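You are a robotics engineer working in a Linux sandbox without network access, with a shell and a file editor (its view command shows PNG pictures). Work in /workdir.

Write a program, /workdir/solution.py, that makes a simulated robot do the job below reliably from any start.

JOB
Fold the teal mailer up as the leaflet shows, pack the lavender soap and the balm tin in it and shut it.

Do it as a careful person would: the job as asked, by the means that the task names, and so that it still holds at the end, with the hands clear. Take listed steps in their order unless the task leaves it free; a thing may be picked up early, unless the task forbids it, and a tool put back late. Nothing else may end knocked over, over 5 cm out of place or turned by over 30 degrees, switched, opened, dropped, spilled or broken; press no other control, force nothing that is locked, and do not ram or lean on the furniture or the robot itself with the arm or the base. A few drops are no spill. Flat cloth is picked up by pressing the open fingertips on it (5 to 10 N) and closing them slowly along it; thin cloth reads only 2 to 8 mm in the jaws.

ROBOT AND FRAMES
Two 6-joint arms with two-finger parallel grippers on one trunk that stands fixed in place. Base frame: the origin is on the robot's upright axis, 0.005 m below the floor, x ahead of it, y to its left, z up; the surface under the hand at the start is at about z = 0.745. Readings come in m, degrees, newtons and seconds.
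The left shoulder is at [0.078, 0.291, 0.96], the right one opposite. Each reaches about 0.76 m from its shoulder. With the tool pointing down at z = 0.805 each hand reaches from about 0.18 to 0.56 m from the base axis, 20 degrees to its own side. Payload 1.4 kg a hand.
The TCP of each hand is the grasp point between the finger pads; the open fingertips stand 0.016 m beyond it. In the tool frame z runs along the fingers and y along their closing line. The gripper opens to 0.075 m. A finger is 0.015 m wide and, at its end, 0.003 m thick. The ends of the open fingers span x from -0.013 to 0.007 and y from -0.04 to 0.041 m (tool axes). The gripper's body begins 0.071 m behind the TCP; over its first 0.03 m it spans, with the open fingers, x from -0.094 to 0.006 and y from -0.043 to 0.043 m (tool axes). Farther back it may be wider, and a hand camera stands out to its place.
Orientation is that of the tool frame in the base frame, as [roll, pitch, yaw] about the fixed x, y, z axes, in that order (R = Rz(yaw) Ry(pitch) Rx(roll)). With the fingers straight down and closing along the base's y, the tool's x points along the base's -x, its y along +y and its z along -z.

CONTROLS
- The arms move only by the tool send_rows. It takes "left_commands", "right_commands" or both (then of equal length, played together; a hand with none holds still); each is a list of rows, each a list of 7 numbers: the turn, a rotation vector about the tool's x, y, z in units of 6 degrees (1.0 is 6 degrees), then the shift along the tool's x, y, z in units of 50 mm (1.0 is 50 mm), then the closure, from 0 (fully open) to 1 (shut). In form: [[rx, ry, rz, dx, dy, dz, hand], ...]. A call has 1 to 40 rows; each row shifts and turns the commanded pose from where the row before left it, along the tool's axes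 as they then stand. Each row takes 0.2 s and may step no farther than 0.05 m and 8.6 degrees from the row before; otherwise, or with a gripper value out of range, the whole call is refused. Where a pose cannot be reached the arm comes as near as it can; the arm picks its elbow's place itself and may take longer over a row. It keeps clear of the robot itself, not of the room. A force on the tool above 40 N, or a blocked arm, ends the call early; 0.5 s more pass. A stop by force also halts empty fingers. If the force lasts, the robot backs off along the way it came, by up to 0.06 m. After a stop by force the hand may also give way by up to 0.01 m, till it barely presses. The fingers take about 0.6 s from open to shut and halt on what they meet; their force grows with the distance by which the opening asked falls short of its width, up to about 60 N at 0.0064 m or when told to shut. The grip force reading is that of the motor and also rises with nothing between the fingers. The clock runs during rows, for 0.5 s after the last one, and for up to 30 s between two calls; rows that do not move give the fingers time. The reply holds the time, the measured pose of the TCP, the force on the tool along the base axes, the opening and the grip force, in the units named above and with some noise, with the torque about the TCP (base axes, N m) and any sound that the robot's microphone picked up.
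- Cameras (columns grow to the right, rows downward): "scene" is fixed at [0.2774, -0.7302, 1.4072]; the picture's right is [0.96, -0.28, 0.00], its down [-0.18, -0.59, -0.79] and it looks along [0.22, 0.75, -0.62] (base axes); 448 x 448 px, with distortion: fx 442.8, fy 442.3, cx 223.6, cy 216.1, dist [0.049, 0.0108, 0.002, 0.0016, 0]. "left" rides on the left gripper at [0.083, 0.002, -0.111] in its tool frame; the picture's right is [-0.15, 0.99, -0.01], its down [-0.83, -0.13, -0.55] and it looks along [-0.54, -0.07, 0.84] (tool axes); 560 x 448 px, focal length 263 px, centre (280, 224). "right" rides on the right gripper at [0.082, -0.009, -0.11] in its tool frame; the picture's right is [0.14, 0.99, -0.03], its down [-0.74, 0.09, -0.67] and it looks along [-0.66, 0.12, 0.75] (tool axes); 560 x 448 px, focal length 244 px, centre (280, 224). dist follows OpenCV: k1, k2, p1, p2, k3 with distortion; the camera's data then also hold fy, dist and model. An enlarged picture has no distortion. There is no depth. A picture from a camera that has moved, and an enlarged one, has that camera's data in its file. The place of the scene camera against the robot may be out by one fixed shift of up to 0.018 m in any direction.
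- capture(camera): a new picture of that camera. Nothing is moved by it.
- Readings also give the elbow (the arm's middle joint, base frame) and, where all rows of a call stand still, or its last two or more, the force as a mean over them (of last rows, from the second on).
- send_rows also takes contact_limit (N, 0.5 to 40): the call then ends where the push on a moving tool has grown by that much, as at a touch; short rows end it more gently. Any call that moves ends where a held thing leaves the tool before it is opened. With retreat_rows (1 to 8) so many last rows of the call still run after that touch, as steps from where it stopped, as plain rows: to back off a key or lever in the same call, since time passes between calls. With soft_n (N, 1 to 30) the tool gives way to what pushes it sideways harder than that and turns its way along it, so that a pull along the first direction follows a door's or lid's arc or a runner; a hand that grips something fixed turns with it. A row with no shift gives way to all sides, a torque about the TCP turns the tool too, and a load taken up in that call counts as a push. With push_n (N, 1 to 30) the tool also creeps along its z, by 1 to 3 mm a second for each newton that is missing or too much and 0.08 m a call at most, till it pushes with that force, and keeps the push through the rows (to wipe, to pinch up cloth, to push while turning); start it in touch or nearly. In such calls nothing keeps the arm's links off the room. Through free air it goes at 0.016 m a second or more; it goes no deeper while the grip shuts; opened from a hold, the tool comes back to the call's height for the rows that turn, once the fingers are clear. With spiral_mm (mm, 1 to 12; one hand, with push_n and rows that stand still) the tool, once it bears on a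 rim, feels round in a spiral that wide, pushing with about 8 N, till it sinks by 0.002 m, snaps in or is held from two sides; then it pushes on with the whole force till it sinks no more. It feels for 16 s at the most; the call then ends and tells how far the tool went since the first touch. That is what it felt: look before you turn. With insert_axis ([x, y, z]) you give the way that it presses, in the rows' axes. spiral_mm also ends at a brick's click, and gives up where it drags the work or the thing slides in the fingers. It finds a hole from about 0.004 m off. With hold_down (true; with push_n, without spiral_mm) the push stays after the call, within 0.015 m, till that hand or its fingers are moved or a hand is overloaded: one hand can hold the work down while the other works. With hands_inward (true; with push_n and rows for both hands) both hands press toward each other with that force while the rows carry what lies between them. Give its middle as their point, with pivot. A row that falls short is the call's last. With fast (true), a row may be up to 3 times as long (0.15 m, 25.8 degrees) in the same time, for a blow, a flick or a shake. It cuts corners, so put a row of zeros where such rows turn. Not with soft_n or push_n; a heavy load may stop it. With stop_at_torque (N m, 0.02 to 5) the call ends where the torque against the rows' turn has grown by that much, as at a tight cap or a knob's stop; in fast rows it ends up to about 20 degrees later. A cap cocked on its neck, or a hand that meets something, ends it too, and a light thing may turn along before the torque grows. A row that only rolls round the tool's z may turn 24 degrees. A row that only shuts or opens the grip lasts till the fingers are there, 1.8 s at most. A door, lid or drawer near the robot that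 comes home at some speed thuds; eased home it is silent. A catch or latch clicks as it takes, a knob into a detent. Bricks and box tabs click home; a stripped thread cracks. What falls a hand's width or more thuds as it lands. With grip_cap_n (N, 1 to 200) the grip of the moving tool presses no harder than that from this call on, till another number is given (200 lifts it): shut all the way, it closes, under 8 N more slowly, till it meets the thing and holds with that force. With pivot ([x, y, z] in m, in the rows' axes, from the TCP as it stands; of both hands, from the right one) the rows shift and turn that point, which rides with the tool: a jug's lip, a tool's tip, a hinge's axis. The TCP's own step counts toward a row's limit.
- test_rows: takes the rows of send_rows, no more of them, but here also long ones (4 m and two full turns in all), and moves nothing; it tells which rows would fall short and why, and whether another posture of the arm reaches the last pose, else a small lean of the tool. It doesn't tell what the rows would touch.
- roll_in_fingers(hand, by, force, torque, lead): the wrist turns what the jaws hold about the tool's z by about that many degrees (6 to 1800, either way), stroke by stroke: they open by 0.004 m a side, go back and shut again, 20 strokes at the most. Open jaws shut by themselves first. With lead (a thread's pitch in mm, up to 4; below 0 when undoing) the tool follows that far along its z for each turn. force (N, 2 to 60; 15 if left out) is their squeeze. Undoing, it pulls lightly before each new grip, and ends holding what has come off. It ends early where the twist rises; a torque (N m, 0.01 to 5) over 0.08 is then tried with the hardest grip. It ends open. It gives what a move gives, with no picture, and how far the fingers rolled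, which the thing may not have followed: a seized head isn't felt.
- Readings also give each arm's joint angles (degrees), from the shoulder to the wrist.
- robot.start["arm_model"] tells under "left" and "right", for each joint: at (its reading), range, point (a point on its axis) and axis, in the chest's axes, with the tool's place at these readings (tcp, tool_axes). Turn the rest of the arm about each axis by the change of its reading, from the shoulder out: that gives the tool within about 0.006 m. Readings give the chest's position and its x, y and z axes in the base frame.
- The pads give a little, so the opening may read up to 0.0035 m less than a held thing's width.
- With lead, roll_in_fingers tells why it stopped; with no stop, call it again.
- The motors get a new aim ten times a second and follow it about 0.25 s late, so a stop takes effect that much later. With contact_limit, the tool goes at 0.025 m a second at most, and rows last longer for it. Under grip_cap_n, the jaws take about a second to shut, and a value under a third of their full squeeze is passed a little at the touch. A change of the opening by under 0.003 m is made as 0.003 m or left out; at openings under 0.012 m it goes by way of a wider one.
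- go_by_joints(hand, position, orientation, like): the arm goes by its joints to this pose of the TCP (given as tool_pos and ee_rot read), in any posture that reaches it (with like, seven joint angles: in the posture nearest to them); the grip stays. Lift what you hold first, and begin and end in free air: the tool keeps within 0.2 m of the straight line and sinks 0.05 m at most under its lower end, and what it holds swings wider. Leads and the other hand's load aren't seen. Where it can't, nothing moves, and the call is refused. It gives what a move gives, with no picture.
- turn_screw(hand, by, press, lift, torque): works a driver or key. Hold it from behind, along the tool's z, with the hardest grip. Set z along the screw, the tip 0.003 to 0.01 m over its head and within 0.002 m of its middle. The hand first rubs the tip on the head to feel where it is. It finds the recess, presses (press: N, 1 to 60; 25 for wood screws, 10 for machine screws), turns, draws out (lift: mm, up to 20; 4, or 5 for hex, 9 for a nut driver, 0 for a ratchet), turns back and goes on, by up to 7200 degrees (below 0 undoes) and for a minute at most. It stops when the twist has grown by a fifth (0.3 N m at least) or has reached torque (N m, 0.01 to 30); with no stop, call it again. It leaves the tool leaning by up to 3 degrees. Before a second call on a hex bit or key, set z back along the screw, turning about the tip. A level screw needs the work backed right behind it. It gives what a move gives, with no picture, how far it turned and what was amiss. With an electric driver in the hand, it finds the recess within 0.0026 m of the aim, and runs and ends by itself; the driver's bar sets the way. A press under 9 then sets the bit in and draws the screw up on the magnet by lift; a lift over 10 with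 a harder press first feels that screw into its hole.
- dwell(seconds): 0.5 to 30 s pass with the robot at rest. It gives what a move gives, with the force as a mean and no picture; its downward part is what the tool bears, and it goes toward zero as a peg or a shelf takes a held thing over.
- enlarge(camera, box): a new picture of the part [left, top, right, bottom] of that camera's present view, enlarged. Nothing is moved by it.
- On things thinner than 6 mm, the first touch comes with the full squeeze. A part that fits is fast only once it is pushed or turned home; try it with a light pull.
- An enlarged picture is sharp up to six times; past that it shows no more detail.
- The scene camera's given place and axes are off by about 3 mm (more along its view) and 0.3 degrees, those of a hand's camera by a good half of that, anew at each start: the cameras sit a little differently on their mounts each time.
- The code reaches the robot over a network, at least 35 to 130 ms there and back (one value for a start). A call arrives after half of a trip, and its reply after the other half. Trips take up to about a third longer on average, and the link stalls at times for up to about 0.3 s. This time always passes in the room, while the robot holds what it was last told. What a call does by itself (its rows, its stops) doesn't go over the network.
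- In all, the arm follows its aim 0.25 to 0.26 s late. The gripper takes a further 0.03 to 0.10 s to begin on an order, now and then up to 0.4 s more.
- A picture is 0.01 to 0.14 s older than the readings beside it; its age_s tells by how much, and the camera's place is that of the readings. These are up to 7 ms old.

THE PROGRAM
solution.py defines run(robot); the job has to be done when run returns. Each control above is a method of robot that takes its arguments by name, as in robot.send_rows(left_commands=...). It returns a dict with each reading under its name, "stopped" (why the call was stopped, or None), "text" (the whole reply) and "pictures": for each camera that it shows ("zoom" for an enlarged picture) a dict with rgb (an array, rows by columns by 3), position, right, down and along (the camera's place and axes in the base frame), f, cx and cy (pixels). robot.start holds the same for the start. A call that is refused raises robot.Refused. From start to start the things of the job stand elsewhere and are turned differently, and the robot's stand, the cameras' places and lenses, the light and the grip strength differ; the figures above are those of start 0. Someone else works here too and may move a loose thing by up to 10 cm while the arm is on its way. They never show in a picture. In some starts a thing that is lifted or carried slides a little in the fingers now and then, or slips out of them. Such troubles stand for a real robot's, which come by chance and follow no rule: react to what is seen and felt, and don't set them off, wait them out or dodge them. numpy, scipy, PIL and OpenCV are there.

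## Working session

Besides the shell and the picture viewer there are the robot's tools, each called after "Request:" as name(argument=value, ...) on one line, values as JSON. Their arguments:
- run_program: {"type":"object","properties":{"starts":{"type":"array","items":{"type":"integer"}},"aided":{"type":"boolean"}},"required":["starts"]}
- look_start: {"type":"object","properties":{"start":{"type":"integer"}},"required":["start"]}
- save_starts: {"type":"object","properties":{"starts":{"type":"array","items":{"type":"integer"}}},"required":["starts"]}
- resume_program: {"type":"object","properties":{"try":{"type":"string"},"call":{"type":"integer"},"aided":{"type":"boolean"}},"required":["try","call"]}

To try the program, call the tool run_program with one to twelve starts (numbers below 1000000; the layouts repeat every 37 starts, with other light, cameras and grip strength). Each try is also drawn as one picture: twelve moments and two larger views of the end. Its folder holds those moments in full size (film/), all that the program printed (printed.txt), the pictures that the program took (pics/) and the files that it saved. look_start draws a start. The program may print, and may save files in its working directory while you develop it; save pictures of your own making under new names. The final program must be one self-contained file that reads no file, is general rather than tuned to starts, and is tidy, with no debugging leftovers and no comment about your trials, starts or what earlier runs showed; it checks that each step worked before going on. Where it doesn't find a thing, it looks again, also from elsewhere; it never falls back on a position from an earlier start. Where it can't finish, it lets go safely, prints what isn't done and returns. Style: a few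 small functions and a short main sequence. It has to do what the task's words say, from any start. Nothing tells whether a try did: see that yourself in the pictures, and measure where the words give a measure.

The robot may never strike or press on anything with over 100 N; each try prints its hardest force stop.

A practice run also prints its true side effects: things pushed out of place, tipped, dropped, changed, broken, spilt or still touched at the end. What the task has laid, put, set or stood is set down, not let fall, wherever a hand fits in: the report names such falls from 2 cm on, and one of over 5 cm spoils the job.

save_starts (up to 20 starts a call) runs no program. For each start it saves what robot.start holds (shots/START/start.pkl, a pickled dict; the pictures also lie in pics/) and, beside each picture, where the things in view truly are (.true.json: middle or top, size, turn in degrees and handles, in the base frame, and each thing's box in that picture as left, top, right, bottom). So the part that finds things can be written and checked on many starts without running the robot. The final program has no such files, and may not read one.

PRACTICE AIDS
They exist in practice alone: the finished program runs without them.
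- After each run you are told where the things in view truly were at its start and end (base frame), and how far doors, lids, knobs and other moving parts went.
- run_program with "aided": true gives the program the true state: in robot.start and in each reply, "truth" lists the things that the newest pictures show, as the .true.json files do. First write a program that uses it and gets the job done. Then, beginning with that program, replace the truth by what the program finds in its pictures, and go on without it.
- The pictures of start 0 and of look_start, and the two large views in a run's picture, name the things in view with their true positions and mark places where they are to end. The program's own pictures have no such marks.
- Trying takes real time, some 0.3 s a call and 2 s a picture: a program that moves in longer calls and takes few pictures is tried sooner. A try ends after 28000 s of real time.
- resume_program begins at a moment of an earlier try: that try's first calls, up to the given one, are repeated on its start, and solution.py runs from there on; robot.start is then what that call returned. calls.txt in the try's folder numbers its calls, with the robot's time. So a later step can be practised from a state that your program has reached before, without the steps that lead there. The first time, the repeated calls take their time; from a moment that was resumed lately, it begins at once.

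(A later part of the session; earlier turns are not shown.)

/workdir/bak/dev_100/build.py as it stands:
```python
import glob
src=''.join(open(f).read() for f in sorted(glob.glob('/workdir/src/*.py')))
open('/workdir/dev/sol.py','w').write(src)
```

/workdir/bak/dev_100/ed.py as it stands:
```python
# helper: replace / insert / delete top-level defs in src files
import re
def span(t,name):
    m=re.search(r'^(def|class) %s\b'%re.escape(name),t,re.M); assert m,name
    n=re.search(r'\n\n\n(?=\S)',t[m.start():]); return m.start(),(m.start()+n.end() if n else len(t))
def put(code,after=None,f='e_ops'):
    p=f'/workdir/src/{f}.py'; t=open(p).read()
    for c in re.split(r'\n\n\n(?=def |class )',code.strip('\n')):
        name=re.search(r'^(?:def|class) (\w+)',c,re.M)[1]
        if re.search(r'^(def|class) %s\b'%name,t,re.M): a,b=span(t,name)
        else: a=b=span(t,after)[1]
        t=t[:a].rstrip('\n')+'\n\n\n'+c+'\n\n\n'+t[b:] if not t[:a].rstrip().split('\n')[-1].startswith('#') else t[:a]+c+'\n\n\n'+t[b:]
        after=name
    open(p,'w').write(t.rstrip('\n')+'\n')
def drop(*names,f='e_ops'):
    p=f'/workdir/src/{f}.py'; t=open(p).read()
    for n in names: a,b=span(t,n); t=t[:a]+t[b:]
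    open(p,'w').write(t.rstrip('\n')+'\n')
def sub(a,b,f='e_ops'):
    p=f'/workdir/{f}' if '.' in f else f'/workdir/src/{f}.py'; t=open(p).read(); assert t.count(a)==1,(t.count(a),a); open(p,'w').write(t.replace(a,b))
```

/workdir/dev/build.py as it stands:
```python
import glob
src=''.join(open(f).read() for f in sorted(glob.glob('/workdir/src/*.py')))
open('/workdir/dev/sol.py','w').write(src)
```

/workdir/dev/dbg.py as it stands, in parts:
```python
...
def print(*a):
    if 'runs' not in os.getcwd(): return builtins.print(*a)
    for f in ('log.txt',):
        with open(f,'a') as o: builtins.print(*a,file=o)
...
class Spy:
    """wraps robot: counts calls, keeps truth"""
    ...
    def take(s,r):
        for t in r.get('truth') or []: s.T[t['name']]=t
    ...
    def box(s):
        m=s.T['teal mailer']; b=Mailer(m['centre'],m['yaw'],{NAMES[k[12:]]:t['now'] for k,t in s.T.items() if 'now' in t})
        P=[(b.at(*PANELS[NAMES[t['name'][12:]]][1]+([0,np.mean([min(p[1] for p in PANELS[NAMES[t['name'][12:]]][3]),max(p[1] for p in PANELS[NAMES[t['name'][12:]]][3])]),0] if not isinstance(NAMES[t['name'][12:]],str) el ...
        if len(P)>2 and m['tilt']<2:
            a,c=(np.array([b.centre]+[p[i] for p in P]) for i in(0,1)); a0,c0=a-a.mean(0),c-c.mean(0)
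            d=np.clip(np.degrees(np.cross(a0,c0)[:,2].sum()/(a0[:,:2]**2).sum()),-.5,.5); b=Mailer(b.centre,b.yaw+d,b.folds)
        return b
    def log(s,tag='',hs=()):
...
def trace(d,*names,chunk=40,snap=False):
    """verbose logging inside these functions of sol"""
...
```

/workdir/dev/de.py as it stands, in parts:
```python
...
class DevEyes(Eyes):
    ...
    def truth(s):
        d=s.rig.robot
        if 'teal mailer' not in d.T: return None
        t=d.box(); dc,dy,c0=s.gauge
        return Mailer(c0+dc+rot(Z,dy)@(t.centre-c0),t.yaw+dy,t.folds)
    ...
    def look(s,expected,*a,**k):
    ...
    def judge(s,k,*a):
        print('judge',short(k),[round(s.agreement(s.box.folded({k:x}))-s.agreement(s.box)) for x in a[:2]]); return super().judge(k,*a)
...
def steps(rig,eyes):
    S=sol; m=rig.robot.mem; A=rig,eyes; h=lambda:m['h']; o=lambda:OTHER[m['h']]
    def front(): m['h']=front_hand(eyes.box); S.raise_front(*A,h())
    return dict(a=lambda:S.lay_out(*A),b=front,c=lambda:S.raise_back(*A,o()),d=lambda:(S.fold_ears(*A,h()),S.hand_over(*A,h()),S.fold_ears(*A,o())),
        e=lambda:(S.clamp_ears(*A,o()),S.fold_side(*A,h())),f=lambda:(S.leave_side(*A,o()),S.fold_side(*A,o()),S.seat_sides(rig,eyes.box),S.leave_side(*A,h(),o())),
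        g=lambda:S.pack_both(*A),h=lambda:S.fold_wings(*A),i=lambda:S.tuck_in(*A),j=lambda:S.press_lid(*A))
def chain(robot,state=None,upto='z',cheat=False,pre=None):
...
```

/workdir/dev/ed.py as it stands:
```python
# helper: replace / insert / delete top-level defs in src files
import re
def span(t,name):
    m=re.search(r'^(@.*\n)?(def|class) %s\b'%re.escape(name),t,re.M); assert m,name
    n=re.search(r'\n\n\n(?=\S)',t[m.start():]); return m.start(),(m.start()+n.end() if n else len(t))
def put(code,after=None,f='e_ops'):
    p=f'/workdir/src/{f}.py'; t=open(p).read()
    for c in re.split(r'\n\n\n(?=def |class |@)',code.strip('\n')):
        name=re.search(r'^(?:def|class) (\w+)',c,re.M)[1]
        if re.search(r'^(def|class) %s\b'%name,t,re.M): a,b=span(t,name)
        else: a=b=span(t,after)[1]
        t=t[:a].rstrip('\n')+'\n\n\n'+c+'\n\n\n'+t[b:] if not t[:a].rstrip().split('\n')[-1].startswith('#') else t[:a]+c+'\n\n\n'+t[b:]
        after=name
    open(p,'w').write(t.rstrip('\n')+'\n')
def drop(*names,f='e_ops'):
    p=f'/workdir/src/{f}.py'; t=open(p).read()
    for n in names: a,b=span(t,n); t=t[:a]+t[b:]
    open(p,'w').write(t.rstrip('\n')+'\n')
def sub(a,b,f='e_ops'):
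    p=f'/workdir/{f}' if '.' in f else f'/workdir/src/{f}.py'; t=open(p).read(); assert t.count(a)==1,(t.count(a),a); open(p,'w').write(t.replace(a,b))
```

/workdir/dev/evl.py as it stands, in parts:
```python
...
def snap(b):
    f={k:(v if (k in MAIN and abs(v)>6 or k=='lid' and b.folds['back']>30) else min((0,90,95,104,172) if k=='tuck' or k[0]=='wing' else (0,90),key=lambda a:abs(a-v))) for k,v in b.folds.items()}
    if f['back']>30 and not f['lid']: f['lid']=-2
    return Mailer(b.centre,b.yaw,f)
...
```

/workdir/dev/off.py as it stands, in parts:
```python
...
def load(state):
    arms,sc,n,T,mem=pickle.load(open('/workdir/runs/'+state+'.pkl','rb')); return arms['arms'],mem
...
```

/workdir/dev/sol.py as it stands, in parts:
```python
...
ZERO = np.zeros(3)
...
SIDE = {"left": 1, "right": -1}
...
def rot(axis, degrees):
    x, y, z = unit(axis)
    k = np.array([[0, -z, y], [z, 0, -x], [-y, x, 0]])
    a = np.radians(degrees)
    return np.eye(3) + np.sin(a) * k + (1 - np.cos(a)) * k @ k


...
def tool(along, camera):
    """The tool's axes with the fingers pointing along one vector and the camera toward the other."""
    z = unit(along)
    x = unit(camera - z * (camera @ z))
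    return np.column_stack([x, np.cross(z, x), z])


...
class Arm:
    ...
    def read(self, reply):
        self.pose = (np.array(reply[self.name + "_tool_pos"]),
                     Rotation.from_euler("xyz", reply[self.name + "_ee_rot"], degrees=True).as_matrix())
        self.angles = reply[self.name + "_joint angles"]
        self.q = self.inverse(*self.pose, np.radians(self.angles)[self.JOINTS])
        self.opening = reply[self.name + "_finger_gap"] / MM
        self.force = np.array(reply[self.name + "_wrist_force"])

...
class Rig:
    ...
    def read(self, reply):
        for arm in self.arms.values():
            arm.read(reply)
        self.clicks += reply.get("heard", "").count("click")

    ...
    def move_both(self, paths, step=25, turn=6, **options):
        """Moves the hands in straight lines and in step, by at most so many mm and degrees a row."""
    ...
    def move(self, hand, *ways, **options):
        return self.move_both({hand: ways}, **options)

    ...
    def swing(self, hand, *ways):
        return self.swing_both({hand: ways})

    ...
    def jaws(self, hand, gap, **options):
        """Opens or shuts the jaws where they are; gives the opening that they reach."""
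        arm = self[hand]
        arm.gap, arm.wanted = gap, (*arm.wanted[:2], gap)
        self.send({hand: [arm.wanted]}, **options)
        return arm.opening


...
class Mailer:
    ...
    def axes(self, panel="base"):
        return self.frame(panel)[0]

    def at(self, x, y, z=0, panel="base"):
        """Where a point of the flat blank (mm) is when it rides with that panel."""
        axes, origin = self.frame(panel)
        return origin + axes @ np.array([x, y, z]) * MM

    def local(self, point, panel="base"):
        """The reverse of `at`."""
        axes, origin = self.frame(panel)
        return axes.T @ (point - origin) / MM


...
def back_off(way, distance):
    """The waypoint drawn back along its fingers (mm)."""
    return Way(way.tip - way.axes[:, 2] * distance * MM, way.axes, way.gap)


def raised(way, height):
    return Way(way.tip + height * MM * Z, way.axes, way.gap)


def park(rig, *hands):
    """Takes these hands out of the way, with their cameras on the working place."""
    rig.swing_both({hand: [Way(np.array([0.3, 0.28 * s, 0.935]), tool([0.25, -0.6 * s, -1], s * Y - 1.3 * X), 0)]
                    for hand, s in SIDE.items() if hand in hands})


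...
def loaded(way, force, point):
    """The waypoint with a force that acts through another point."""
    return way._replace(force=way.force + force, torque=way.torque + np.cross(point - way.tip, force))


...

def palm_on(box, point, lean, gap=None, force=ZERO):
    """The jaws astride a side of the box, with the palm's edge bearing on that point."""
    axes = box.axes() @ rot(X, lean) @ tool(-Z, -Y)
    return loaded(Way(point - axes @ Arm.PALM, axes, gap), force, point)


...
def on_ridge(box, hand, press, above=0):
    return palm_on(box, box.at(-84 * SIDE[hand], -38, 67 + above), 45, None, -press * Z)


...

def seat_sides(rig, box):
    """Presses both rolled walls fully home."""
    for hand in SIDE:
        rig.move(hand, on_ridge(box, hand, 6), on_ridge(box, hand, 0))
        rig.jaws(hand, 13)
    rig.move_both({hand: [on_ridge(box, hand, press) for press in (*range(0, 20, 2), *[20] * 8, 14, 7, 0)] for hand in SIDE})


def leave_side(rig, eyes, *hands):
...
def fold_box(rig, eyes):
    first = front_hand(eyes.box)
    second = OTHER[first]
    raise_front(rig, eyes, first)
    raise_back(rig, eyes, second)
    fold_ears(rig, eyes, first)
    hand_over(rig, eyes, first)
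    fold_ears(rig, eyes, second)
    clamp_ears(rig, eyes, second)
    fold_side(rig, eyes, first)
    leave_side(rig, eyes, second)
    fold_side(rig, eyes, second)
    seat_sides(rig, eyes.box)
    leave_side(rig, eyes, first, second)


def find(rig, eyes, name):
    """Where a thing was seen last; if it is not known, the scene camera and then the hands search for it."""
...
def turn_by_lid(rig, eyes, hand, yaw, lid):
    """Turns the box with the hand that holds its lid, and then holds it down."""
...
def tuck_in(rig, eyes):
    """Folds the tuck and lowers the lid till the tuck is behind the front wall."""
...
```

Request:
resume_program(try="119_start48", call=508, aided=true)

```text
start 48: the program ran to its end; ended at 723 s after 37 calls; force stops 0; side effects: none; picture: runs/121_start48/film.png
truly, at the start (base frame, m): teal mailer middle [0.345, -0.018, 0.74], turned -104.0 degrees; lavender soap middle [0.251, -0.329, 0.75], turned 178.0 degrees; teal mailer inside top [0.349, -0.019, 0.741], turned -104.0 degrees; balm tin middle [0.483, 0.165, 0.748], turned -169.0 degrees; teal mailer right wall top middle [0.307, -0.17, 0.74], turned to 0.0 degrees (shut 90.0, open 0.0); teal mailer right inner wall middle [0.299, -0.205, 0.74], turned to 0.0 degrees (shut 90.0, open 0.0); teal mailer right outer wall middle [0.316, -0.136, 0.74], turned to -0.0 degrees (shut 90.0, open 0.0); teal mailer right back ear middle [0.404, -0.146, 0.74], turned to 0.0 degrees (shut 90.0, open 0.0); teal mailer right front ear middle [0.233, -0.104, 0.74], turned to -0.0 degrees (shut 90.0, open 0.0); teal mailer right lid wing middle [0.492, -0.159, 0.74], turned to 0.0 degrees (shut 90.0, open 0.0); teal mailer back wall middle [0.432, -0.04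, 0.74], turned to -0.0 degrees (shut 90.0, open 0.0); teal mailer front wall middle [0.259, 0.003, 0.74], turned to 0.0 degrees (shut 90.0, open 0.0); teal mailer lid middle [0.516, -0.061, 0.74], turned to -0.0 degrees (shut 90.0, open 0.0); teal mailer tuck flap middle [0.598, -0.081, 0.74], turned to -0.0 degrees (shut 90.0, open 0.0); teal mailer left back ear middle [0.457, 0.068, 0.74], turned to 0.0 degrees (shut 90.0, open 0.0); teal mailer left outer wall middle [0.374, 0.099, 0.74], turned to -0.0 degrees (shut 90.0, open 0.0)
truly, at the end (base frame, m): teal mailer middle [0.389, -0.01, 0.74], turned -71.0 degrees; teal mailer left wall top middle [0.362, 0.07, 0.805], turned to 88.4 degrees (shut 90.0, open 0.0); teal mailer right wall top middle [0.417, -0.091, 0.805], turned to 89.9 degrees (shut 90.0, open 0.0); teal mailer left outer wall middle [0.361, 0.074, 0.772], turned to 89.6 degrees (shut 90.0, open 0.0); teal mailer left inner wall middle [0.363, 0.067, 0.773], turned to 90.9 degrees (shut 90.0, open 0.0); teal mailer right outer wall middle [0.418, -0.094, 0.772], turned to 89.6 degrees (shut 90.0, open 0.0); teal mailer right inner wall middle [0.415, -0.087, 0.773], turned to 89.5 degrees (shut 90.0, open 0.0); teal mailer right lid wing middle [0.413, -0.078, 0.779], turned to 103.2 degrees (shut 90.0, open 0.0); teal mailer front wall middle [0.335, -0.029, 0.772], turned to 89.2 degrees (shut 90.0, open 0.0); teal mailer lid middle [0.389, -0.01, 0.802], turned to 91.2 degrees (shut 90.0, open 0.0); teal mailer back wall middle [0.442, 0.008, 0.772], turned to 91.2 degrees (shut 90.0, open 0.0)
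truly, parts that move: teal mailer right wall top turns from 90 (shut) to 0 (open) degrees: 0 at the start, 0 to 89.9 on the way, 89.9 at the end; teal mailer right inner wall turns from 90 (shut) to 0 (open) degrees: 0 at the start, 0 to 89.5 on the way, 89.5 at the end; teal mailer right outer wall turns from 90 (shut) to 0 (open) degrees: -0 at the start, -0 to 89.6 on the way, 89.6 at the end; teal mailer right back ear turns from 90 (shut) to 0 (open) degrees: 0 at the start, 0 to 0 on the way, 0 at the end; teal mailer right front ear turns from 90 (shut) to 0 (open) degrees: -0 at the start, -0 to 89.5 on the way, 89.5 at the end; teal mailer right lid wing turns from 90 (shut) to 0 (open) degrees: 0 at the start, 0 to 172 on the way, 103.2 at the end; teal mailer back wall turns from 90 (shut) to 0 (open) degrees: -0 at the start, -0 to 91.2 on the way, 91.2 at the end; teal mailer front wall turns from 90 (shut) to 0 (open) degrees: 0 at the start, 0 to 89.5 on the way, 89.2 at the end
```

```bash
cd /workdir && dev/lg 1 | sed 's/soap\[[^]]*\]//; s/tin\[[^]]*\]//' | cut -c1-200
```

```text
=== 121_start48
[516] turn_by_lid box[397 -6 740] y-72   F90 B91 L2 w+172 w-94 | d[-1. 4. 0.] dy1.1 
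[521] tuck_in box[396 -6 740] y-72   F90 B90 L37 w+172 w-94 | d[1.2 0.9 0. ] dy0.7 L35/37
[529] tuck_in box[396 -6 740] y-72   F89 B91 L74 T102 w+172 w-94 | d[ 0.4 -2.5 0. ] dy-0.7 
judge T [-24, -46] <i 529>
[537] press_lid box[393 -9 740] y-72   F89 B91 L70 T103 w+103 w-93 | d[-0.7 0.5 0. ] dy0.1 
[544] press_lid box[389 -10 740] y-71   F89 B91 L91 T88 w+103 w-93 | d[-0. 0.6 0. ] dy0.1 L85/91 <j 544>
```

```bash
cd /workdir && sed -n 508,526p runs/119_start48/calls.txt | cut -c1-200; ls runs/119_start48/film; cat > solution.py <<'E'
import sys; sys.path.insert(0,'/workdir/dev')
from de import *
def run(robot):
    A,sc,n,T,mem=pickle.load(open('/workdir/runs/119_start48/h.pkl','rb'))
    d=Spy.__new__(Spy); d.__dict__.update(robot=robot,start=robot.start,Refused=robot.Refused,pics=[],verbose=False,hook=None,chunk=40,n=520,T={},mem=mem,r=robot.start,sc=sc)
    d.rig=Rig.__new__(Rig); d.rig.__dict__.update(A); d.rig.read(robot.start); d.take(robot.start)
    e=DevEyes.__new__(DevEyes); e.__dict__.update(mem['eyes']); e.rig=d.rig
    for c in('left','right','scene'): d.snap(c,cam=c)
    d.log('now',list(SIDE)); b=e.truth(); print((b.local(d.rig['left'].now.tip,'tuck')-[0,231.1,0]).round())
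E
```

```text
508 677.3 s capture
509 677.5 s enlarge
510 680.0 s send_rows
511 680.0 s enlarge
512 680.1 s capture
513 680.2 s capture
514 681.1 s send_rows
515 683.1 s send_rows
516 683.1 s enlarge
517 683.2 s capture
518 683.3 s capture
519 685.6 s send_rows
520 687.0 s send_rows
521 693.5 s send_rows
522 694.9 s send_rows
523 694.9 s enlarge
524 695.0 s capture
525 695.1 s capture
526 695.3 s enlarge
00_0s.png
01_26s.png
02_64s.png
03_92s.png
04_118s.png
05_150s.png
06_225s.png
07_292s.png
08_365s.png
09_454s.png
10_634s.png
11_717s.png
```

Request:
resume_program(try="119_start48", call=520, aided=true)

```text
start 48: the program crashed; ended at 687 s after 3 calls; force stops 0; side effects: gift lid is still touched; gift flap is still touched; gift right dust is still touched; picture: runs/122_start48/film.png
truly, at the start (base frame, m): teal mailer middle [0.345, -0.018, 0.74], turned -104.0 degrees; lavender soap middle [0.251, -0.329, 0.75], turned 178.0 degrees; teal mailer inside top [0.349, -0.019, 0.741], turned -104.0 degrees; balm tin middle [0.483, 0.165, 0.748], turned -169.0 degrees; teal mailer right wall top middle [0.307, -0.17, 0.74], turned to 0.0 degrees (shut 90.0, open 0.0); teal mailer right inner wall middle [0.299, -0.205, 0.74], turned to 0.0 degrees (shut 90.0, open 0.0); teal mailer right outer wall middle [0.316, -0.136, 0.74], turned to -0.0 degrees (shut 90.0, open 0.0); teal mailer right back ear middle [0.404, -0.146, 0.74], turned to 0.0 degrees (shut 90.0, open 0.0); teal mailer right front ear middle [0.233, -0.104, 0.74], turned to -0.0 degrees (shut 90.0, open 0.0); teal mailer right lid wing middle [0.492, -0.159, 0.74], turned to 0.0 degrees (shut 90.0, open 0.0); teal mailer back wall middle [0.432, -0.04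, 0.74], turned to -0.0 degrees (shut 90.0, open 0.0); teal mailer front wall middle [0.259, 0.003, 0.74], turned to 0.0 degrees (shut 90.0, open 0.0); teal mailer lid middle [0.516, -0.061, 0.74], turned to -0.0 degrees (shut 90.0, open 0.0); teal mailer tuck flap middle [0.598, -0.081, 0.74], turned to -0.0 degrees (shut 90.0, open 0.0); teal mailer left back ear middle [0.457, 0.068, 0.74], turned to 0.0 degrees (shut 90.0, open 0.0); teal mailer left outer wall middle [0.374, 0.099, 0.74], turned to -0.0 degrees (shut 90.0, open 0.0)
truly, at the end (base frame, m): teal mailer middle [0.396, -0.006, 0.74], turned -72.0 degrees; lavender soap middle [0.392, 0.023, 0.753], turned -160.0 degrees; teal mailer inside top [0.399, -0.005, 0.741], turned -72.0 degrees; balm tin middle [0.396, -0.034, 0.751], turned -157.0 degrees; teal mailer right lid wing middle [0.431, -0.05, 0.846], turned to 172.0 degrees (shut 90.0, open 0.0); teal mailer tuck flap middle [0.368, -0.016, 0.914], turned to 1.9 degrees (shut 90.0, open 0.0); teal mailer right wall top middle [0.423, -0.087, 0.805], turned to 89.9 degrees (shut 90.0, open 0.0); teal mailer lid middle [0.417, 0.001, 0.848], turned to 37.4 degrees (shut 90.0, open 0.0); teal mailer right inner wall middle [0.421, -0.083, 0.773], turned to 89.5 degrees (shut 90.0, open 0.0); teal mailer right outer wall middle [0.424, -0.09, 0.772], turned to 89.6 degrees (shut 90.0, open 0.0); teal mailer right front ear middle [0.393, -0.097, 0.771], turned to 89.5 degrees (shut 90.0, open 0.0); teal mailer back wall middle [0.449, 0.012, 0.772], turned to 90.4 degrees (shut 90.0, open 0.0); teal mailer left lid wing middle [0.375, 0.067, 0.833], turned to 93.5 degrees (shut 90.0, open 0.0); teal mailer front wall middle [0.342, -0.024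, 0.772], turned to 89.5 degrees (shut 90.0, open 0.0); teal mailer left wall top middle [0.369, 0.075, 0.805], turned to 88.5 degrees (shut 90.0, open 0.0); teal mailer left inner wall middle [0.37, 0.071, 0.773], turned to 90.9 degrees (shut 90.0, open 0.0)
truly, parts that move: teal mailer right wall top turns from 90 (shut) to 0 (open) degrees: 0 at the start, 0 to 89.9 on the way, 89.9 at the end; teal mailer right inner wall turns from 90 (shut) to 0 (open) degrees: 0 at the start, 0 to 89.5 on the way, 89.5 at the end; teal mailer right outer wall turns from 90 (shut) to 0 (open) degrees: -0 at the start, -0 to 89.6 on the way, 89.6 at the end; teal mailer right back ear turns from 90 (shut) to 0 (open) degrees: 0 at the start, 0 to 0 on the way, 0 at the end; teal mailer right front ear turns from 90 (shut) to 0 (open) degrees: -0 at the start, -0 to 89.5 on the way, 89.5 at the end; teal mailer right lid wing turns from 90 (shut) to 0 (open) degrees: 0 at the start, 0 to 172 on the way, 172 at the end; teal mailer back wall turns from 90 (shut) to 0 (open) degrees: -0 at the start, -0 to 91 on the way, 90.4 at the end; teal mailer front wall turns from 90 (shut) to 0 (open) degrees: 0 at the start, 0 to 89.5 on the way, 89.5 at the end
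Traceback (most recent call last):
  File "solution.py", line 9, in run
    d.log('now',list(SIDE)); b=e.truth(); print((b.local(d.rig['left'].now.tip,'tuck')-[0,231.1,0]).round())
                               ~~~~~~~^^
  File "/workdir/dev/de.py", line 16, in truth
    d=s.rig.robot
      ^^^^^^^^^^^
AttributeError: 'Rig' object has no attribute 'robot'
```

```bash
cd /workdir && dev/lg 1 | sed 's/soap\[[^]]*\]//; s/tin\[[^]]*\]//' | cut -c1-200
```

```text
=== 122_start48
[523] now box[396 -6 740] y-72 l[-8 -35 183] e[294 -34 -12] f[0 1 0] g0.0 r[50 16 106] e[-10 -8 -17] f[1 -2 8] g5.6   F90 B90 L37 T2 w+172 w-94
```

View /workdir/tmp/sheet0.png

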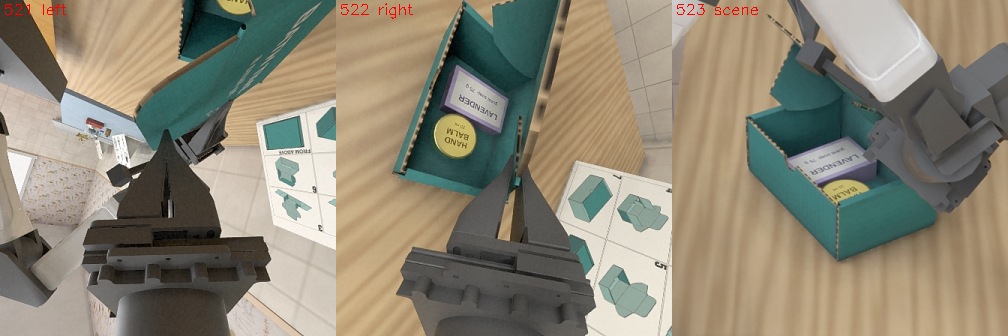

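```bash
cd /workdir && cat > solution.py <<'E'
import sys; sys.path.insert(0,'/workdir/dev')
from de import *
def run(robot):
    def pre(d):
        sol.turn_by_lid(d.rig,d.eyes,"right",-68,4)
        f=sol.tuck_push; n=[0]
        def w(box,lid,tuck,reach,force):
            n[0]+=1; return f(box,lid,tuck,reach+(18 if n[0]<=16 and lid==40 else 0),force)
        sol.tuck_push=w
    d=chain(robot,'119_start48/h',pre=pre)
E
```

```text
(no output)
```

Request:
resume_program(try="119_start48", call=508, aided=true)

```text
start 48: the program ran to its end; ended at 725 s after 37 calls; force stops 0; side effects: none; picture: runs/123_start48/film.png
truly, at the start (base frame, m): teal mailer middle [0.345, -0.018, 0.74], turned -104.0 degrees; lavender soap middle [0.251, -0.329, 0.75], turned 178.0 degrees; teal mailer inside top [0.349, -0.019, 0.741], turned -104.0 degrees; balm tin middle [0.483, 0.165, 0.748], turned -169.0 degrees; teal mailer right wall top middle [0.307, -0.17, 0.74], turned to 0.0 degrees (shut 90.0, open 0.0); teal mailer right inner wall middle [0.299, -0.205, 0.74], turned to 0.0 degrees (shut 90.0, open 0.0); teal mailer right outer wall middle [0.316, -0.136, 0.74], turned to -0.0 degrees (shut 90.0, open 0.0); teal mailer right back ear middle [0.404, -0.146, 0.74], turned to 0.0 degrees (shut 90.0, open 0.0); teal mailer right front ear middle [0.233, -0.104, 0.74], turned to -0.0 degrees (shut 90.0, open 0.0); teal mailer right lid wing middle [0.492, -0.159, 0.74], turned to 0.0 degrees (shut 90.0, open 0.0); teal mailer back wall middle [0.432, -0.04, 0.74], turned to -0.0 degrees (shut 90.0, open 0.0); teal mailer front wall middle [0.259, 0.003, 0.74], turned to 0.0 degrees (shut 90.0, open 0.0); teal mailer lid middle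 [0.516, -0.061, 0.74], turned to -0.0 degrees (shut 90.0, open 0.0); teal mailer tuck flap middle [0.598, -0.081, 0.74], turned to -0.0 degrees (shut 90.0, open 0.0); teal mailer left back ear middle [0.457, 0.068, 0.74], turned to 0.0 degrees (shut 90.0, open 0.0); teal mailer left outer wall middle [0.374, 0.099, 0.74], turned to -0.0 degrees (shut 90.0, open 0.0)
truly, at the end (base frame, m): teal mailer middle [0.391, -0.009, 0.74], turned -71.0 degrees; teal mailer left wall top middle [0.362, 0.072, 0.805], turned to 88.4 degrees (shut 90.0, open 0.0); teal mailer left outer wall middle [0.361, 0.075, 0.772], turned to 89.6 degrees (shut 90.0, open 0.0); teal mailer right wall top middle [0.419, -0.089, 0.805], turned to 89.9 degrees (shut 90.0, open 0.0); teal mailer left inner wall middle [0.364, 0.068, 0.773], turned to 90.9 degrees (shut 90.0, open 0.0); teal mailer right outer wall middle [0.42, -0.092, 0.772], turned to 89.6 degrees (shut 90.0, open 0.0); teal mailer right inner wall middle [0.418, -0.085, 0.773], turned to 89.5 degrees (shut 90.0, open 0.0); teal mailer right lid wing middle [0.416, -0.076, 0.779], turned to 103.3 degrees (shut 90.0, open 0.0); teal mailer front wall middle [0.337, -0.028, 0.772], turned to 89.2 degrees (shut 90.0, open 0.0); teal mailer lid middle [0.391, -0.009, 0.802], turned to 91.3 degrees (shut 90.0, open 0.0); teal mailer back wall middle [0.443, 0.01, 0.772], turned to 91.2 degrees (shut 90.0, open 0.0)
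truly, parts that move: teal mailer right wall top turns from 90 (shut) to 0 (open) degrees: 0 at the start, 0 to 89.9 on the way, 89.9 at the end; teal mailer right inner wall turns from 90 (shut) to 0 (open) degrees: 0 at the start, 0 to 89.5 on the way, 89.5 at the end; teal mailer right outer wall turns from 90 (shut) to 0 (open) degrees: -0 at the start, -0 to 89.6 on the way, 89.6 at the end; teal mailer right back ear turns from 90 (shut) to 0 (open) degrees: 0 at the start, 0 to 0 on the way, 0 at the end; teal mailer right front ear turns from 90 (shut) to 0 (open) degrees: -0 at the start, -0 to 89.5 on the way, 89.5 at the end; teal mailer right lid wing turns from 90 (shut) to 0 (open) degrees: 0 at the start, 0 to 172 on the way, 103.3 at the end; teal mailer back wall turns from 90 (shut) to 0 (open) degrees: -0 at the start, -0 to 91.2 on the way, 91.2 at the end; teal mailer front wall turns from 90 (shut) to 0 (open) degrees: 0 at the start, 0 to 89.5 on the way, 89.2 at the end
```

```bash
cd /workdir && dev/lg 1 | cut -c1-200
```

```text
=== 123_start48
[516] turn_by_lid box[396 -6 740] y-72 soap[-28 10 13] tin[26 -3 11] F90 B90 L2 w+172 w-94 | d[-0.6 4.8 0. ] dy1.0 
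[521] tuck_in box[396 -6 740] y-72 soap[-28 6 13] tin[27 -8 11] F90 B90 L37 w+172 w-94 | d[1.1 0.3 0. ] dy0.5 
[529] tuck_in box[396 -7 740] y-72 soap[-28 6 13] tin[26 -8 11] F89 B91 L73 T102 w+172 w-94 | d[-0.2 -2.9 0. ] dy-0.6 
judge T [-23, -46] <i 529>
[537] press_lid box[394 -8 740] y-72 soap[-28 6 13] tin[27 -7 11] F89 B91 L70 T103 w+103 w-93 | d[-0.7 0.2 0. ] dy0.1 
[544] press_lid box[391 -9 740] y-70 soap[-29 6 13] tin[26 -7 11] F89 B91 L91 T88 w+103 w-93 | d[-0.5 -0.1 0. ] dy0.1 L86/91 <j 544>
```

```bash
cd /workdir && cat > solution.py <<'E'
import sys; sys.path.insert(0,'/workdir/dev')
from de import *
def run(robot):
    def pre(d):
        e=d.eyes; e.look(e.box); print(e.judge("tuck", 55, 35, 15, 0)); d.rig.move("left", back_off(d.rig["left"].aim, 110)); park(d.rig,'left'); sol.tuck_in(d.rig,e)
    d=chain(robot,'119_start48/i',pre=pre)
E
```

```text
(no output)
```

Request:
resume_program(try="119_start48", call=525, aided=true)

```text
start 48: the program ran to its end; ended at 741 s after 36 calls; force stops 0; side effects: none; picture: runs/124_start48/film.png
truly, at the start (base frame, m): teal mailer middle [0.345, -0.018, 0.74], turned -104.0 degrees; lavender soap middle [0.251, -0.329, 0.75], turned 178.0 degrees; teal mailer inside top [0.349, -0.019, 0.741], turned -104.0 degrees; balm tin middle [0.483, 0.165, 0.748], turned -169.0 degrees; teal mailer right wall top middle [0.307, -0.17, 0.74], turned to 0.0 degrees (shut 90.0, open 0.0); teal mailer right inner wall middle [0.299, -0.205, 0.74], turned to 0.0 degrees (shut 90.0, open 0.0); teal mailer right outer wall middle [0.316, -0.136, 0.74], turned to -0.0 degrees (shut 90.0, open 0.0); teal mailer right back ear middle [0.404, -0.146, 0.74], turned to 0.0 degrees (shut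 90.0, open 0.0); teal mailer right front ear middle [0.233, -0.104, 0.74], turned to -0.0 degrees (shut 90.0, open 0.0); teal mailer right lid wing middle [0.492, -0.159, 0.74], turned to 0.0 degrees (shut 90.0, open 0.0); teal mailer back wall middle [0.432, -0.04, 0.74], turned to -0.0 degrees (shut 90.0, open 0.0); teal mailer front wall middle [0.259, 0.003, 0.74], turned to 0.0 degrees (shut 90.0, open 0.0); teal mailer lid middle [0.516, -0.061, 0.74], turned to -0.0 degrees (shut 90.0, open 0.0); teal mailer tuck flap middle [0.598, -0.081, 0.74], turned to -0.0 degrees (shut 90.0, open 0.0); teal mailer left back ear middle [0.457, 0.068, 0.74], turned to 0.0 degrees (shut 90.0, open 0.0); teal mailer left outer wall middle [0.374, 0.099, 0.74], turned to -0.0 degrees (shut 90.0, open 0.0)
truly, at the end (base frame, m): teal mailer middle [0.386, -0.009, 0.74], turned -68.0 degrees; teal mailer left wall top middle [0.355, 0.07, 0.805], turned to 88.4 degrees (shut 90.0, open 0.0); teal mailer left outer wall middle [0.353, 0.073, 0.772], turned to 89.6 degrees (shut 90.0, open 0.0); teal mailer right wall top middle [0.418, -0.088, 0.805], turned to 89.9 degrees (shut 90.0, open 0.0); teal mailer left inner wall middle [0.356, 0.066, 0.773], turned to 90.9 degrees (shut 90.0, open 0.0); teal mailer right outer wall middle [0.419, -0.092, 0.772], turned to 89.6 degrees (shut 90.0, open 0.0); teal mailer right inner wall middle [0.416, -0.085, 0.773], turned to 89.5 degrees (shut 90.0, open 0.0); teal mailer right lid wing middle [0.414, -0.075, 0.779], turned to 103.3 degrees (shut 90.0, open 0.0); teal mailer front wall middle [0.333, -0.031, 0.772], turned to 89.2 degrees (shut 90.0, open 0.0); teal mailer lid middle [0.386, -0.009, 0.802], turned to 91.2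 degrees (shut 90.0, open 0.0); teal mailer back wall middle [0.438, 0.011, 0.772], turned to 91.2 degrees (shut 90.0, open 0.0)
truly, parts that move: teal mailer right wall top turns from 90 (shut) to 0 (open) degrees: 0 at the start, 0 to 89.9 on the way, 89.9 at the end; teal mailer right inner wall turns from 90 (shut) to 0 (open) degrees: 0 at the start, 0 to 89.5 on the way, 89.5 at the end; teal mailer right outer wall turns from 90 (shut) to 0 (open) degrees: -0 at the start, -0 to 89.6 on the way, 89.6 at the end; teal mailer right back ear turns from 90 (shut) to 0 (open) degrees: 0 at the start, 0 to 0 on the way, 0 at the end; teal mailer right front ear turns from 90 (shut) to 0 (open) degrees: -0 at the start, -0 to 89.5 on the way, 89.5 at the end; teal mailer right lid wing turns from 90 (shut) to 0 (open) degrees: 0 at the start, 0 to 172 on the way, 103.3 at the end; teal mailer back wall turns from 90 (shut) to 0 (open) degrees: -0 at the start, -0 to 91.2 on the way, 91.2 at the end; teal mailer front wall turns from 90 (shut) to 0 (open) degrees: 0 at the start, 0 to 89.5 on the way, 89.2 at the end
```

```bash
cd /workdir && dev/lg 1 | cut -c1-200
```

```text
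=== 124_start48
[532] pre box[390 -7 740] y-69 soap[-28 8 13] tin[28 -6 11] F90 B91 L74 T18 w+172 w-93 | d[-0.6 -3. 0. ] dy-0.8 F87/90 T104/18
judge T [4, 19]
15
[538] tuck_in box[390 -7 740] y-69 soap[-28 8 14] tin[28 -6 12] F90 B90 L45 T18 w+172 w-93 | d[1. 2.2 0. ] dy0.5 
[546] tuck_in box[390 -8 740] y-69 soap[-28 8 13] tin[28 -6 11] F90 B90 L71 T102 w+172 w-93 | d[-1.1 -1.4 0. ] dy-0.3 
judge T [-23, -43]
[553] press_lid box[389 -9 740] y-69 soap[-29 8 13] tin[27 -6 11] F90 B91 L67 T105 w+103 w-93 | d[-0.9 0.5 0. ] dy-0.0 
[560] press_lid box[386 -9 740] y-68 soap[-28 8 13] tin[28 -6 11] F89 B91 L91 T88 w+103 w-93 | d[0.3 0.5 0. ] dy-0.0 L85/91 <j 560>
```

```bash
cd /workdir
dev/py - <<'E'
from ed import *
sub('''def palm_on(box, point, lean, gap=None, force=ZERO):''','''def palm_on(box, point, lean, gap=None, force=ZERO, tilt=0):''','e_ops')
sub('''    axes = box.axes() @ rot(X, lean) @ tool(-Z, -Y)
    return loaded(''','''    axes = box.axes() @ rot(Y, tilt) @ rot(X, lean) @ tool(-Z, -Y)
    return loaded(''','e_ops')
put('''def on_ridge(box, hand, press, above=0, inward=0):
    return palm_on(box, box.at(-84 * SIDE[hand], -38, 67 + above), 45, None, -press * Z, inward * SIDE[hand])
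''')
put('''def seat_sides(rig, box):
    """Presses both rolled walls fully home, with the palms tilted onto their inner edges."""
    for hand in SIDE:
        rig.move(hand, on_ridge(box, hand, 6), on_ridge(box, hand, 0))
        rig.jaws(hand, 40)
    rig.move_both({hand: [on_ridge(box, hand, press, 0, 9) for press in (*range(0, 20, 2), *[20] * 8, 14, 7, 0)]
                   + [on_ridge(box, hand, 0)] for hand in SIDE})
''')
E
python3 dev/build.py; cat > solution.py <<'E'
import sys; sys.path.insert(0,'/workdir/dev')
from de import *
def run(robot):
    d=chain(robot,'119_start40/e',upto='f',pre=lambda d:trace(d,'seat_sides',chunk=6))
E
```

```text
(no output)
```

Request:
resume_program(try="119_start40", call=349, aided=true)

```text
start 40: the program ran to its end; ended at 550 s after 67 calls; force stops 0; side effects: none; picture: runs/125_start40/film.png
truly, at the start (base frame, m): teal mailer middle [0.251, 0.115, 0.749], turned -98.0 degrees; lavender soap middle [0.388, -0.111, 0.758], turned -10.0 degrees; teal mailer inside top [0.255, 0.114, 0.75], turned -98.0 degrees; balm tin middle [0.396, 0.421, 0.756], turned 158.0 degrees; teal mailer right outer wall middle [0.235, -0.005, 0.749], turned to -0.0 degrees (shut 90.0, open 0.0); teal mailer right back ear middle [0.323, -0.006, 0.749], turned to 0.0 degrees (shut 90.0, open 0.0); teal mailer right wall top middle [0.23, -0.041, 0.749], turned to 0.0 degrees (shut 90.0, open 0.0); teal mailer back wall middle [0.339, 0.103, 0.749], turned to -0.0 degrees (shut 90.0, open 0.0); teal mailer right inner wall middle [0.225, -0.076, 0.749], turned to 0.0 degrees (shut 90.0, open 0.0); teal mailer right front ear middle [0.149, 0.018, 0.749], turned to -0.0 degrees (shut 90.0, open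 0.0); teal mailer front wall middle [0.163, 0.127, 0.749], turned to 0.0 degrees (shut 90.0, open 0.0); teal mailer right lid wing middle [0.412, -0.009, 0.749], turned to 0.0 degrees (shut 90.0, open 0.0); teal mailer lid middle [0.426, 0.091, 0.749], turned to -0.0 degrees (shut 90.0, open 0.0); teal mailer left back ear middle [0.353, 0.212, 0.749], turned to 0.0 degrees (shut 90.0, open 0.0); teal mailer left outer wall middle [0.267, 0.235, 0.749], turned to -0.0 degrees (shut 90.0, open 0.0); teal mailer left front ear middle [0.179, 0.236, 0.749], turned to -0.0 degrees (shut 90.0, open 0.0)
truly, at the end (base frame, m): teal mailer middle [0.382, 0.022, 0.749], turned -82.0 degrees; lavender soap middle [0.465, -0.392, 0.758], turned 1.0 degrees; teal mailer inside top [0.386, 0.022, 0.75], turned -82.0 degrees; balm tin middle [0.396, 0.421, 0.756], turned 158.0 degrees; teal mailer left lid wing middle [0.425, 0.129, 0.869], turned to 0.5 degrees (shut 90.0, open 0.0); teal mailer left wall top middle [0.37, 0.106, 0.814], turned to 85.0 degrees (shut 90.0, open 0.0); teal mailer left front ear middle [0.339, 0.101, 0.78], turned to 89.5 degrees (shut 90.0, open 0.0); teal mailer left outer wall middle [0.37, 0.109, 0.781], turned to 89.6 degrees (shut 90.0, open 0.0); teal mailer left inner wall middle [0.371, 0.102, 0.782], turned to 94.3 degrees (shut 90.0, open 0.0); teal mailer right wall top middle [0.393, -0.063, 0.814], turned to 89.6 degrees (shut 90.0, open 0.0); teal mailer right lid wing middle [0.453, -0.071, 0.869], turned to 0.0 degrees (shut 90.0, open 0.0); teal mailer right outer wall middle [0.394, -0.066, 0.781], turned to 89.6 degrees (shut 90.0, open 0.0); teal mailer right inner wall middle [0.393, -0.059, 0.782], turned to 89.8 degrees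 (shut 90.0, open 0.0); teal mailer tuck flap middle [0.44, 0.03, 0.952], turned to -0.2 degrees (shut 90.0, open 0.0); teal mailer lid middle [0.439, 0.029, 0.869], turned to -0.2 degrees (shut 90.0, open 0.0); teal mailer front wall middle [0.326, 0.014, 0.781], turned to 89.4 degrees (shut 90.0, open 0.0)
truly, parts that move: teal mailer right outer wall turns from 90 (shut) to 0 (open) degrees: -0 at the start, -0.1 to 90.4 on the way, 89.6 at the end; teal mailer right back ear turns from 90 (shut) to 0 (open) degrees: 0 at the start, -1.3 to 172 on the way, 89.5 at the end; teal mailer right wall top turns from 90 (shut) to 0 (open) degrees: 0 at the start, 0 to 99.3 on the way, 89.6 at the end; teal mailer back wall turns from 90 (shut) to 0 (open) degrees: -0 at the start, -0.5 to 108.1 on the way, 89.5 at the end; teal mailer right inner wall turns from 90 (shut) to 0 (open) degrees: 0 at the start, 0 to 106.9 on the way, 89.8 at the end; teal mailer right front ear turns from 90 (shut) to 0 (open) degrees: -0 at the start, -1.2 to 172 on the way, 89.5 at the end; teal mailer front wall turns from 90 (shut) to 0 (open) degrees: 0 at the start, 0 to 92.4 on the way, 89.4 at the end; teal mailer right lid wing turns from 90 (shut) to 0 (open) degrees: 0 at the start, 0 to 0 on the way, 0 at the end
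```

```bash
cd /workdir && dev/lg 1 | cut -c1-200
```

```text
=== 125_start40
[361] leave_side box[379 3 749] y-88 F87 B86 fe+84 t-85 i-95 | d[-0.2 1.4 0. ] dy0.1 fe+90/84 t-90/85 i-90/95
 # 384 {'heard': 'click, click'}
[390] fold_side box[381 5 749] y-87 F89 B89 t-86 i-95 | d[0.8 1. 0. ] dy0.0 t-90/86 i-90/95
> seat_sides
[391] . box[381 5 749] y-87 l[-82 29 11] e[-3 -1 -1] f[0 -3 -1] g8.5 F89 B89 t-86 i-95
[392] . box[381 5 749] y-87 l[-80 27 9] e[0 -3 -3] f[-1 -1 -1] g39.4 F89 B89 t-84 i-95
[393] . box[382 6 749] y-86 r[91 23 11] e[1 -2 -1] f[2 -2 3] g8.5 F89 B89 t-84 i-95
[394] . box[382 5 749] y-86 r[87 26 12] e[-1 0 0] f[1 -2 2] g39.4 F89 B89 t-84 i-95
 # 395 {'right hand out of reach, approached as far as the arm can': 'row 1 (row 1: the arm would meet the other arm; short by 0.006 m and 3.0 degrees)'}
[395] . box[382 5 749] y-86 l[-82 30 12] e[-2 -1 0] f[-1 -1 0] g39.4 r[88 27 12] e[-1 1 0] f[1 -1 1] g39.4 F89 B89 t-84 i-95
[396] . box[382 5 749] y-86 l[-85 28 9] e[-6 -3 -3] f[-2 -3 13] g39.6 r[87 25 10] e[-1 0 -2] f[1 -2 13] g39.4 F89 B89 t-86 i-95
[397] . box[382 5 749] y-86 l[-85 28 9] e[-6 -3 -3] f[-2 -2 14] g39.6 r[87 25 10] e[-1 0 -2] f[1 0 13] g39.4 F89 B89 t-86 i-95
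 # 398 {'left hand out of reach, approached as far as the arm can': 'row 3 (row 3: the arm would meet the other arm; short by 0.015 m and 3.0 degrees)', 'right hand out of reach, approached as far as 
[398] . box[382 5 749] y-86 l[-85 28 10] e[-6 -2 -3] f[-1 -2 5] g39.6 r[88 26 11] e[-1 1 -1] f[1 -3 8] g39.6 F89 B89 t-86 i-95
 # 401 {'right hand out of reach, approached as far as the arm can': 'row 1 (row 1: the arm would meet the other arm; short by 0.019 m and 6.0 degrees)'}
[401] . box[382 5 749] y-86 l[-88 28 10] e[-9 -3 -2] f[-2 -1 7] g39.6 r[88 27 12] e[-1 1 0] f[1 -2 4] g39.4 F89 B89 t-86 i-94
[402] . box[382 5 749] y-86 l[-90 28 10] e[-11 -3 -2] f[-2 -1 10] g39.6 r[88 26 11] e[-1 1 -1] f[2 -1 5] g39.4 F89 B89 t-86 i-94
 # 403 {'left hand out of reach, approached as far as the arm can': 'row 5 (row 5: the arm would meet the other arm; short by 0.019 m and 3.0 degrees)', 'right hand out of reach, approached as far as 
[403] . box[382 5 749] y-86 l[-90 29 11] e[-11 -2 -1] f[-1 -1 4] g39.6 r[89 27 13] e[0 2 1] f[1 -1 2] g39.4 F89 B89 t-86 i-94
[404] . box[381 6 749] y-85 l[-79 28 9] e[-1 -4 -3] f[1 0 1] g39.4 r[78 38 28] e[-12 12 16] f[-2 2 -1] g39.4 F89 B89 t-85 i-94
[415] leave_side box[382 22 749] y-82 F89 B90 t-85 i-94 | d[1.6 0.8 0. ] dy0.2 t-90/85 i-90/94 <f 415>
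```

```bash
cd /workdir
dev/py - <<'E'
from ed import *
drop('seat_sides')
put('''def seat_side(rig, eyes, hand):
    """Presses a rolled wall fully home, with the palm tilted onto its inner edge."""
    path = [on_ridge(eyes.box, hand, press, 0, 12) for press in (*range(0, 22, 2), *[22] * 8, 14, 7, 0)]
    rig.swing(hand, raised(path[0], 80)._replace(gap=45))
    rig.move(hand, raised(path[0], 10), step=12)
    rig.move(hand, *path, step=3)
    rig.move(hand, raised(path[0], 80), step=15)
    park(rig, hand)
    eyes.look(eyes.box)
''',after='leave_side')
sub('''    seat_sides(rig, eyes.box)
    leave_side(rig, eyes, first, second)
''','''    leave_side(rig, eyes, first, second)
    for hand in SIDE:
        seat_side(rig, eyes, hand)
''','e_ops')
E
python3 dev/build.py
sed -i 's/S.seat_sides(rig,eyes.box),S.leave_side(\*A,h(),o()))/S.leave_side(*A,h(),o()),[S.seat_side(*A,x) for x in SIDE])/' dev/de.py; grep -c seat_side dev/de.py
cat > solution.py <<'E'
import sys; sys.path.insert(0,'/workdir/dev')
from de import *
def run(robot):
    d=chain(robot,'125_start40/f',upto='f',pre=lambda d:(trace(d,'seat_side',chunk=6),[sol.seat_side(d.rig,d.eyes,h) for h in SIDE]))
E
```

```text
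1
```

Request:
resume_program(try="125_start40", call=415, aided=true)

```text
start 40: the program ran to its end; ended at 589 s after 31 calls; force stops 0; side effects: none; picture: runs/126_start40/film.png
truly, at the start (base frame, m): teal mailer middle [0.251, 0.115, 0.749], turned -98.0 degrees; lavender soap middle [0.388, -0.111, 0.758], turned -10.0 degrees; teal mailer inside top [0.255, 0.114, 0.75], turned -98.0 degrees; balm tin middle [0.396, 0.421, 0.756], turned 158.0 degrees; teal mailer right outer wall middle [0.235, -0.005, 0.749], turned to -0.0 degrees (shut 90.0, open 0.0); teal mailer right back ear middle [0.323, -0.006, 0.749], turned to 0.0 degrees (shut 90.0, open 0.0); teal mailer right wall top middle [0.23, -0.041, 0.749], turned to 0.0 degrees (shut 90.0, open 0.0); teal mailer back wall middle [0.339, 0.103, 0.749], turned to -0.0 degrees (shut 90.0, open 0.0); teal mailer right inner wall middle [0.225, -0.076, 0.749], turned to 0.0 degrees (shut 90.0, open 0.0); teal mailer right front ear middle [0.149, 0.018, 0.749], turned to -0.0 degrees (shut 90.0, open 0.0); teal mailer front wall middle [0.163, 0.127, 0.749], turned to 0.0 degrees (shut 90.0, open 0.0); teal mailer right lid wing middle [0.412, -0.009, 0.749], turned to 0.0 degrees (shut 90.0, open 0.0); teal mailer lid middle [0.426, 0.091, 0.749], turned to -0.0 degrees (shut 90.0, open 0.0); teal mailer left back ear middle [0.353, 0.212, 0.749], turned to 0.0 degrees (shut 90.0, open 0.0); teal mailer left outer wall middle [0.267, 0.235, 0.749], turned to -0.0 degrees (shut 90.0, open 0.0); teal mailer left front ear middle [0.179, 0.236, 0.749], turned to -0.0 degrees (shut 90.0, open 0.0)
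truly, at the end (base frame, m): teal mailer middle [0.382, 0.021, 0.749], turned -82.0 degrees; lavender soap middle [0.465, -0.392, 0.758], turned 1.0 degrees; teal mailer inside top [0.386, 0.022, 0.75], turned -82.0 degrees; balm tin middle [0.396, 0.421, 0.756], turned 158.0 degrees; teal mailer left lid wing middle [0.425, 0.129, 0.869], turned to 0.5 degrees (shut 90.0, open 0.0); teal mailer left wall top middle [0.37, 0.106, 0.813], turned to 93.7 degrees (shut 90.0, open 0.0); teal mailer left outer wall middle [0.37, 0.109, 0.781], turned to 89.6 degrees (shut 90.0, open 0.0); teal mailer left inner wall middle [0.371, 0.102, 0.781], turned to 85.7 degrees (shut 90.0, open 0.0); teal mailer right wall top middle [0.394, -0.063, 0.813], turned to 94.9 degrees (shut 90.0, open 0.0); teal mailer right lid wing middle [0.453, -0.071, 0.869], turned to 0.0 degrees (shut 90.0, open 0.0); teal mailer right outer wall middle [0.394, -0.066, 0.781], turned to 89.6 degrees (shut 90.0, open 0.0); teal mailer right inner wall middle [0.393, -0.06, 0.781], turned to 85.5 degrees (shut 90.0, open 0.0); teal mailer tuck flap middle [0.44, 0.03, 0.952], turned to -0.2 degrees (shut 90.0, open 0.0); teal mailer lid middle [0.439, 0.029, 0.869], turned to -0.2 degrees (shut 90.0, open 0.0); teal mailer front wall middle [0.326, 0.014, 0.781], turned to 89.5 degrees (shut 90.0, open 0.0); teal mailer back wall middle [0.438, 0.029, 0.781], turned to 89.5 degrees (shut 90.0, open 0.0)
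truly, parts that move: teal mailer right outer wall turns from 90 (shut) to 0 (open) degrees: -0 at the start, -0 to 90.4 on the way, 89.6 at the end; teal mailer right back ear turns from 90 (shut) to 0 (open) degrees: 0 at the start, 0 to 90.1 on the way, 89.5 at the end; teal mailer right wall top turns from 90 (shut) to 0 (open) degrees: 0 at the start, 0 to 99.3 on the way, 94.9 at the end; teal mailer back wall turns from 90 (shut) to 0 (open) degrees: -0 at the start, -0 to 89.5 on the way, 89.5 at the end; teal mailer right inner wall turns from 90 (shut) to 0 (open) degrees: 0 at the start, 0 to 106.9 on the way, 85.5 at the end; teal mailer right front ear turns from 90 (shut) to 0 (open) degrees: -0 at the start, -0 to 90.2 on the way, 89.5 at the end; teal mailer front wall turns from 90 (shut) to 0 (open) degrees: 0 at the start, 0 to 89.5 on the way, 89.5 at the end; teal mailer right lid wing turns from 90 (shut) to 0 (open) degrees: 0 at the start, 0 to 0 on the way, 0 at the end
```

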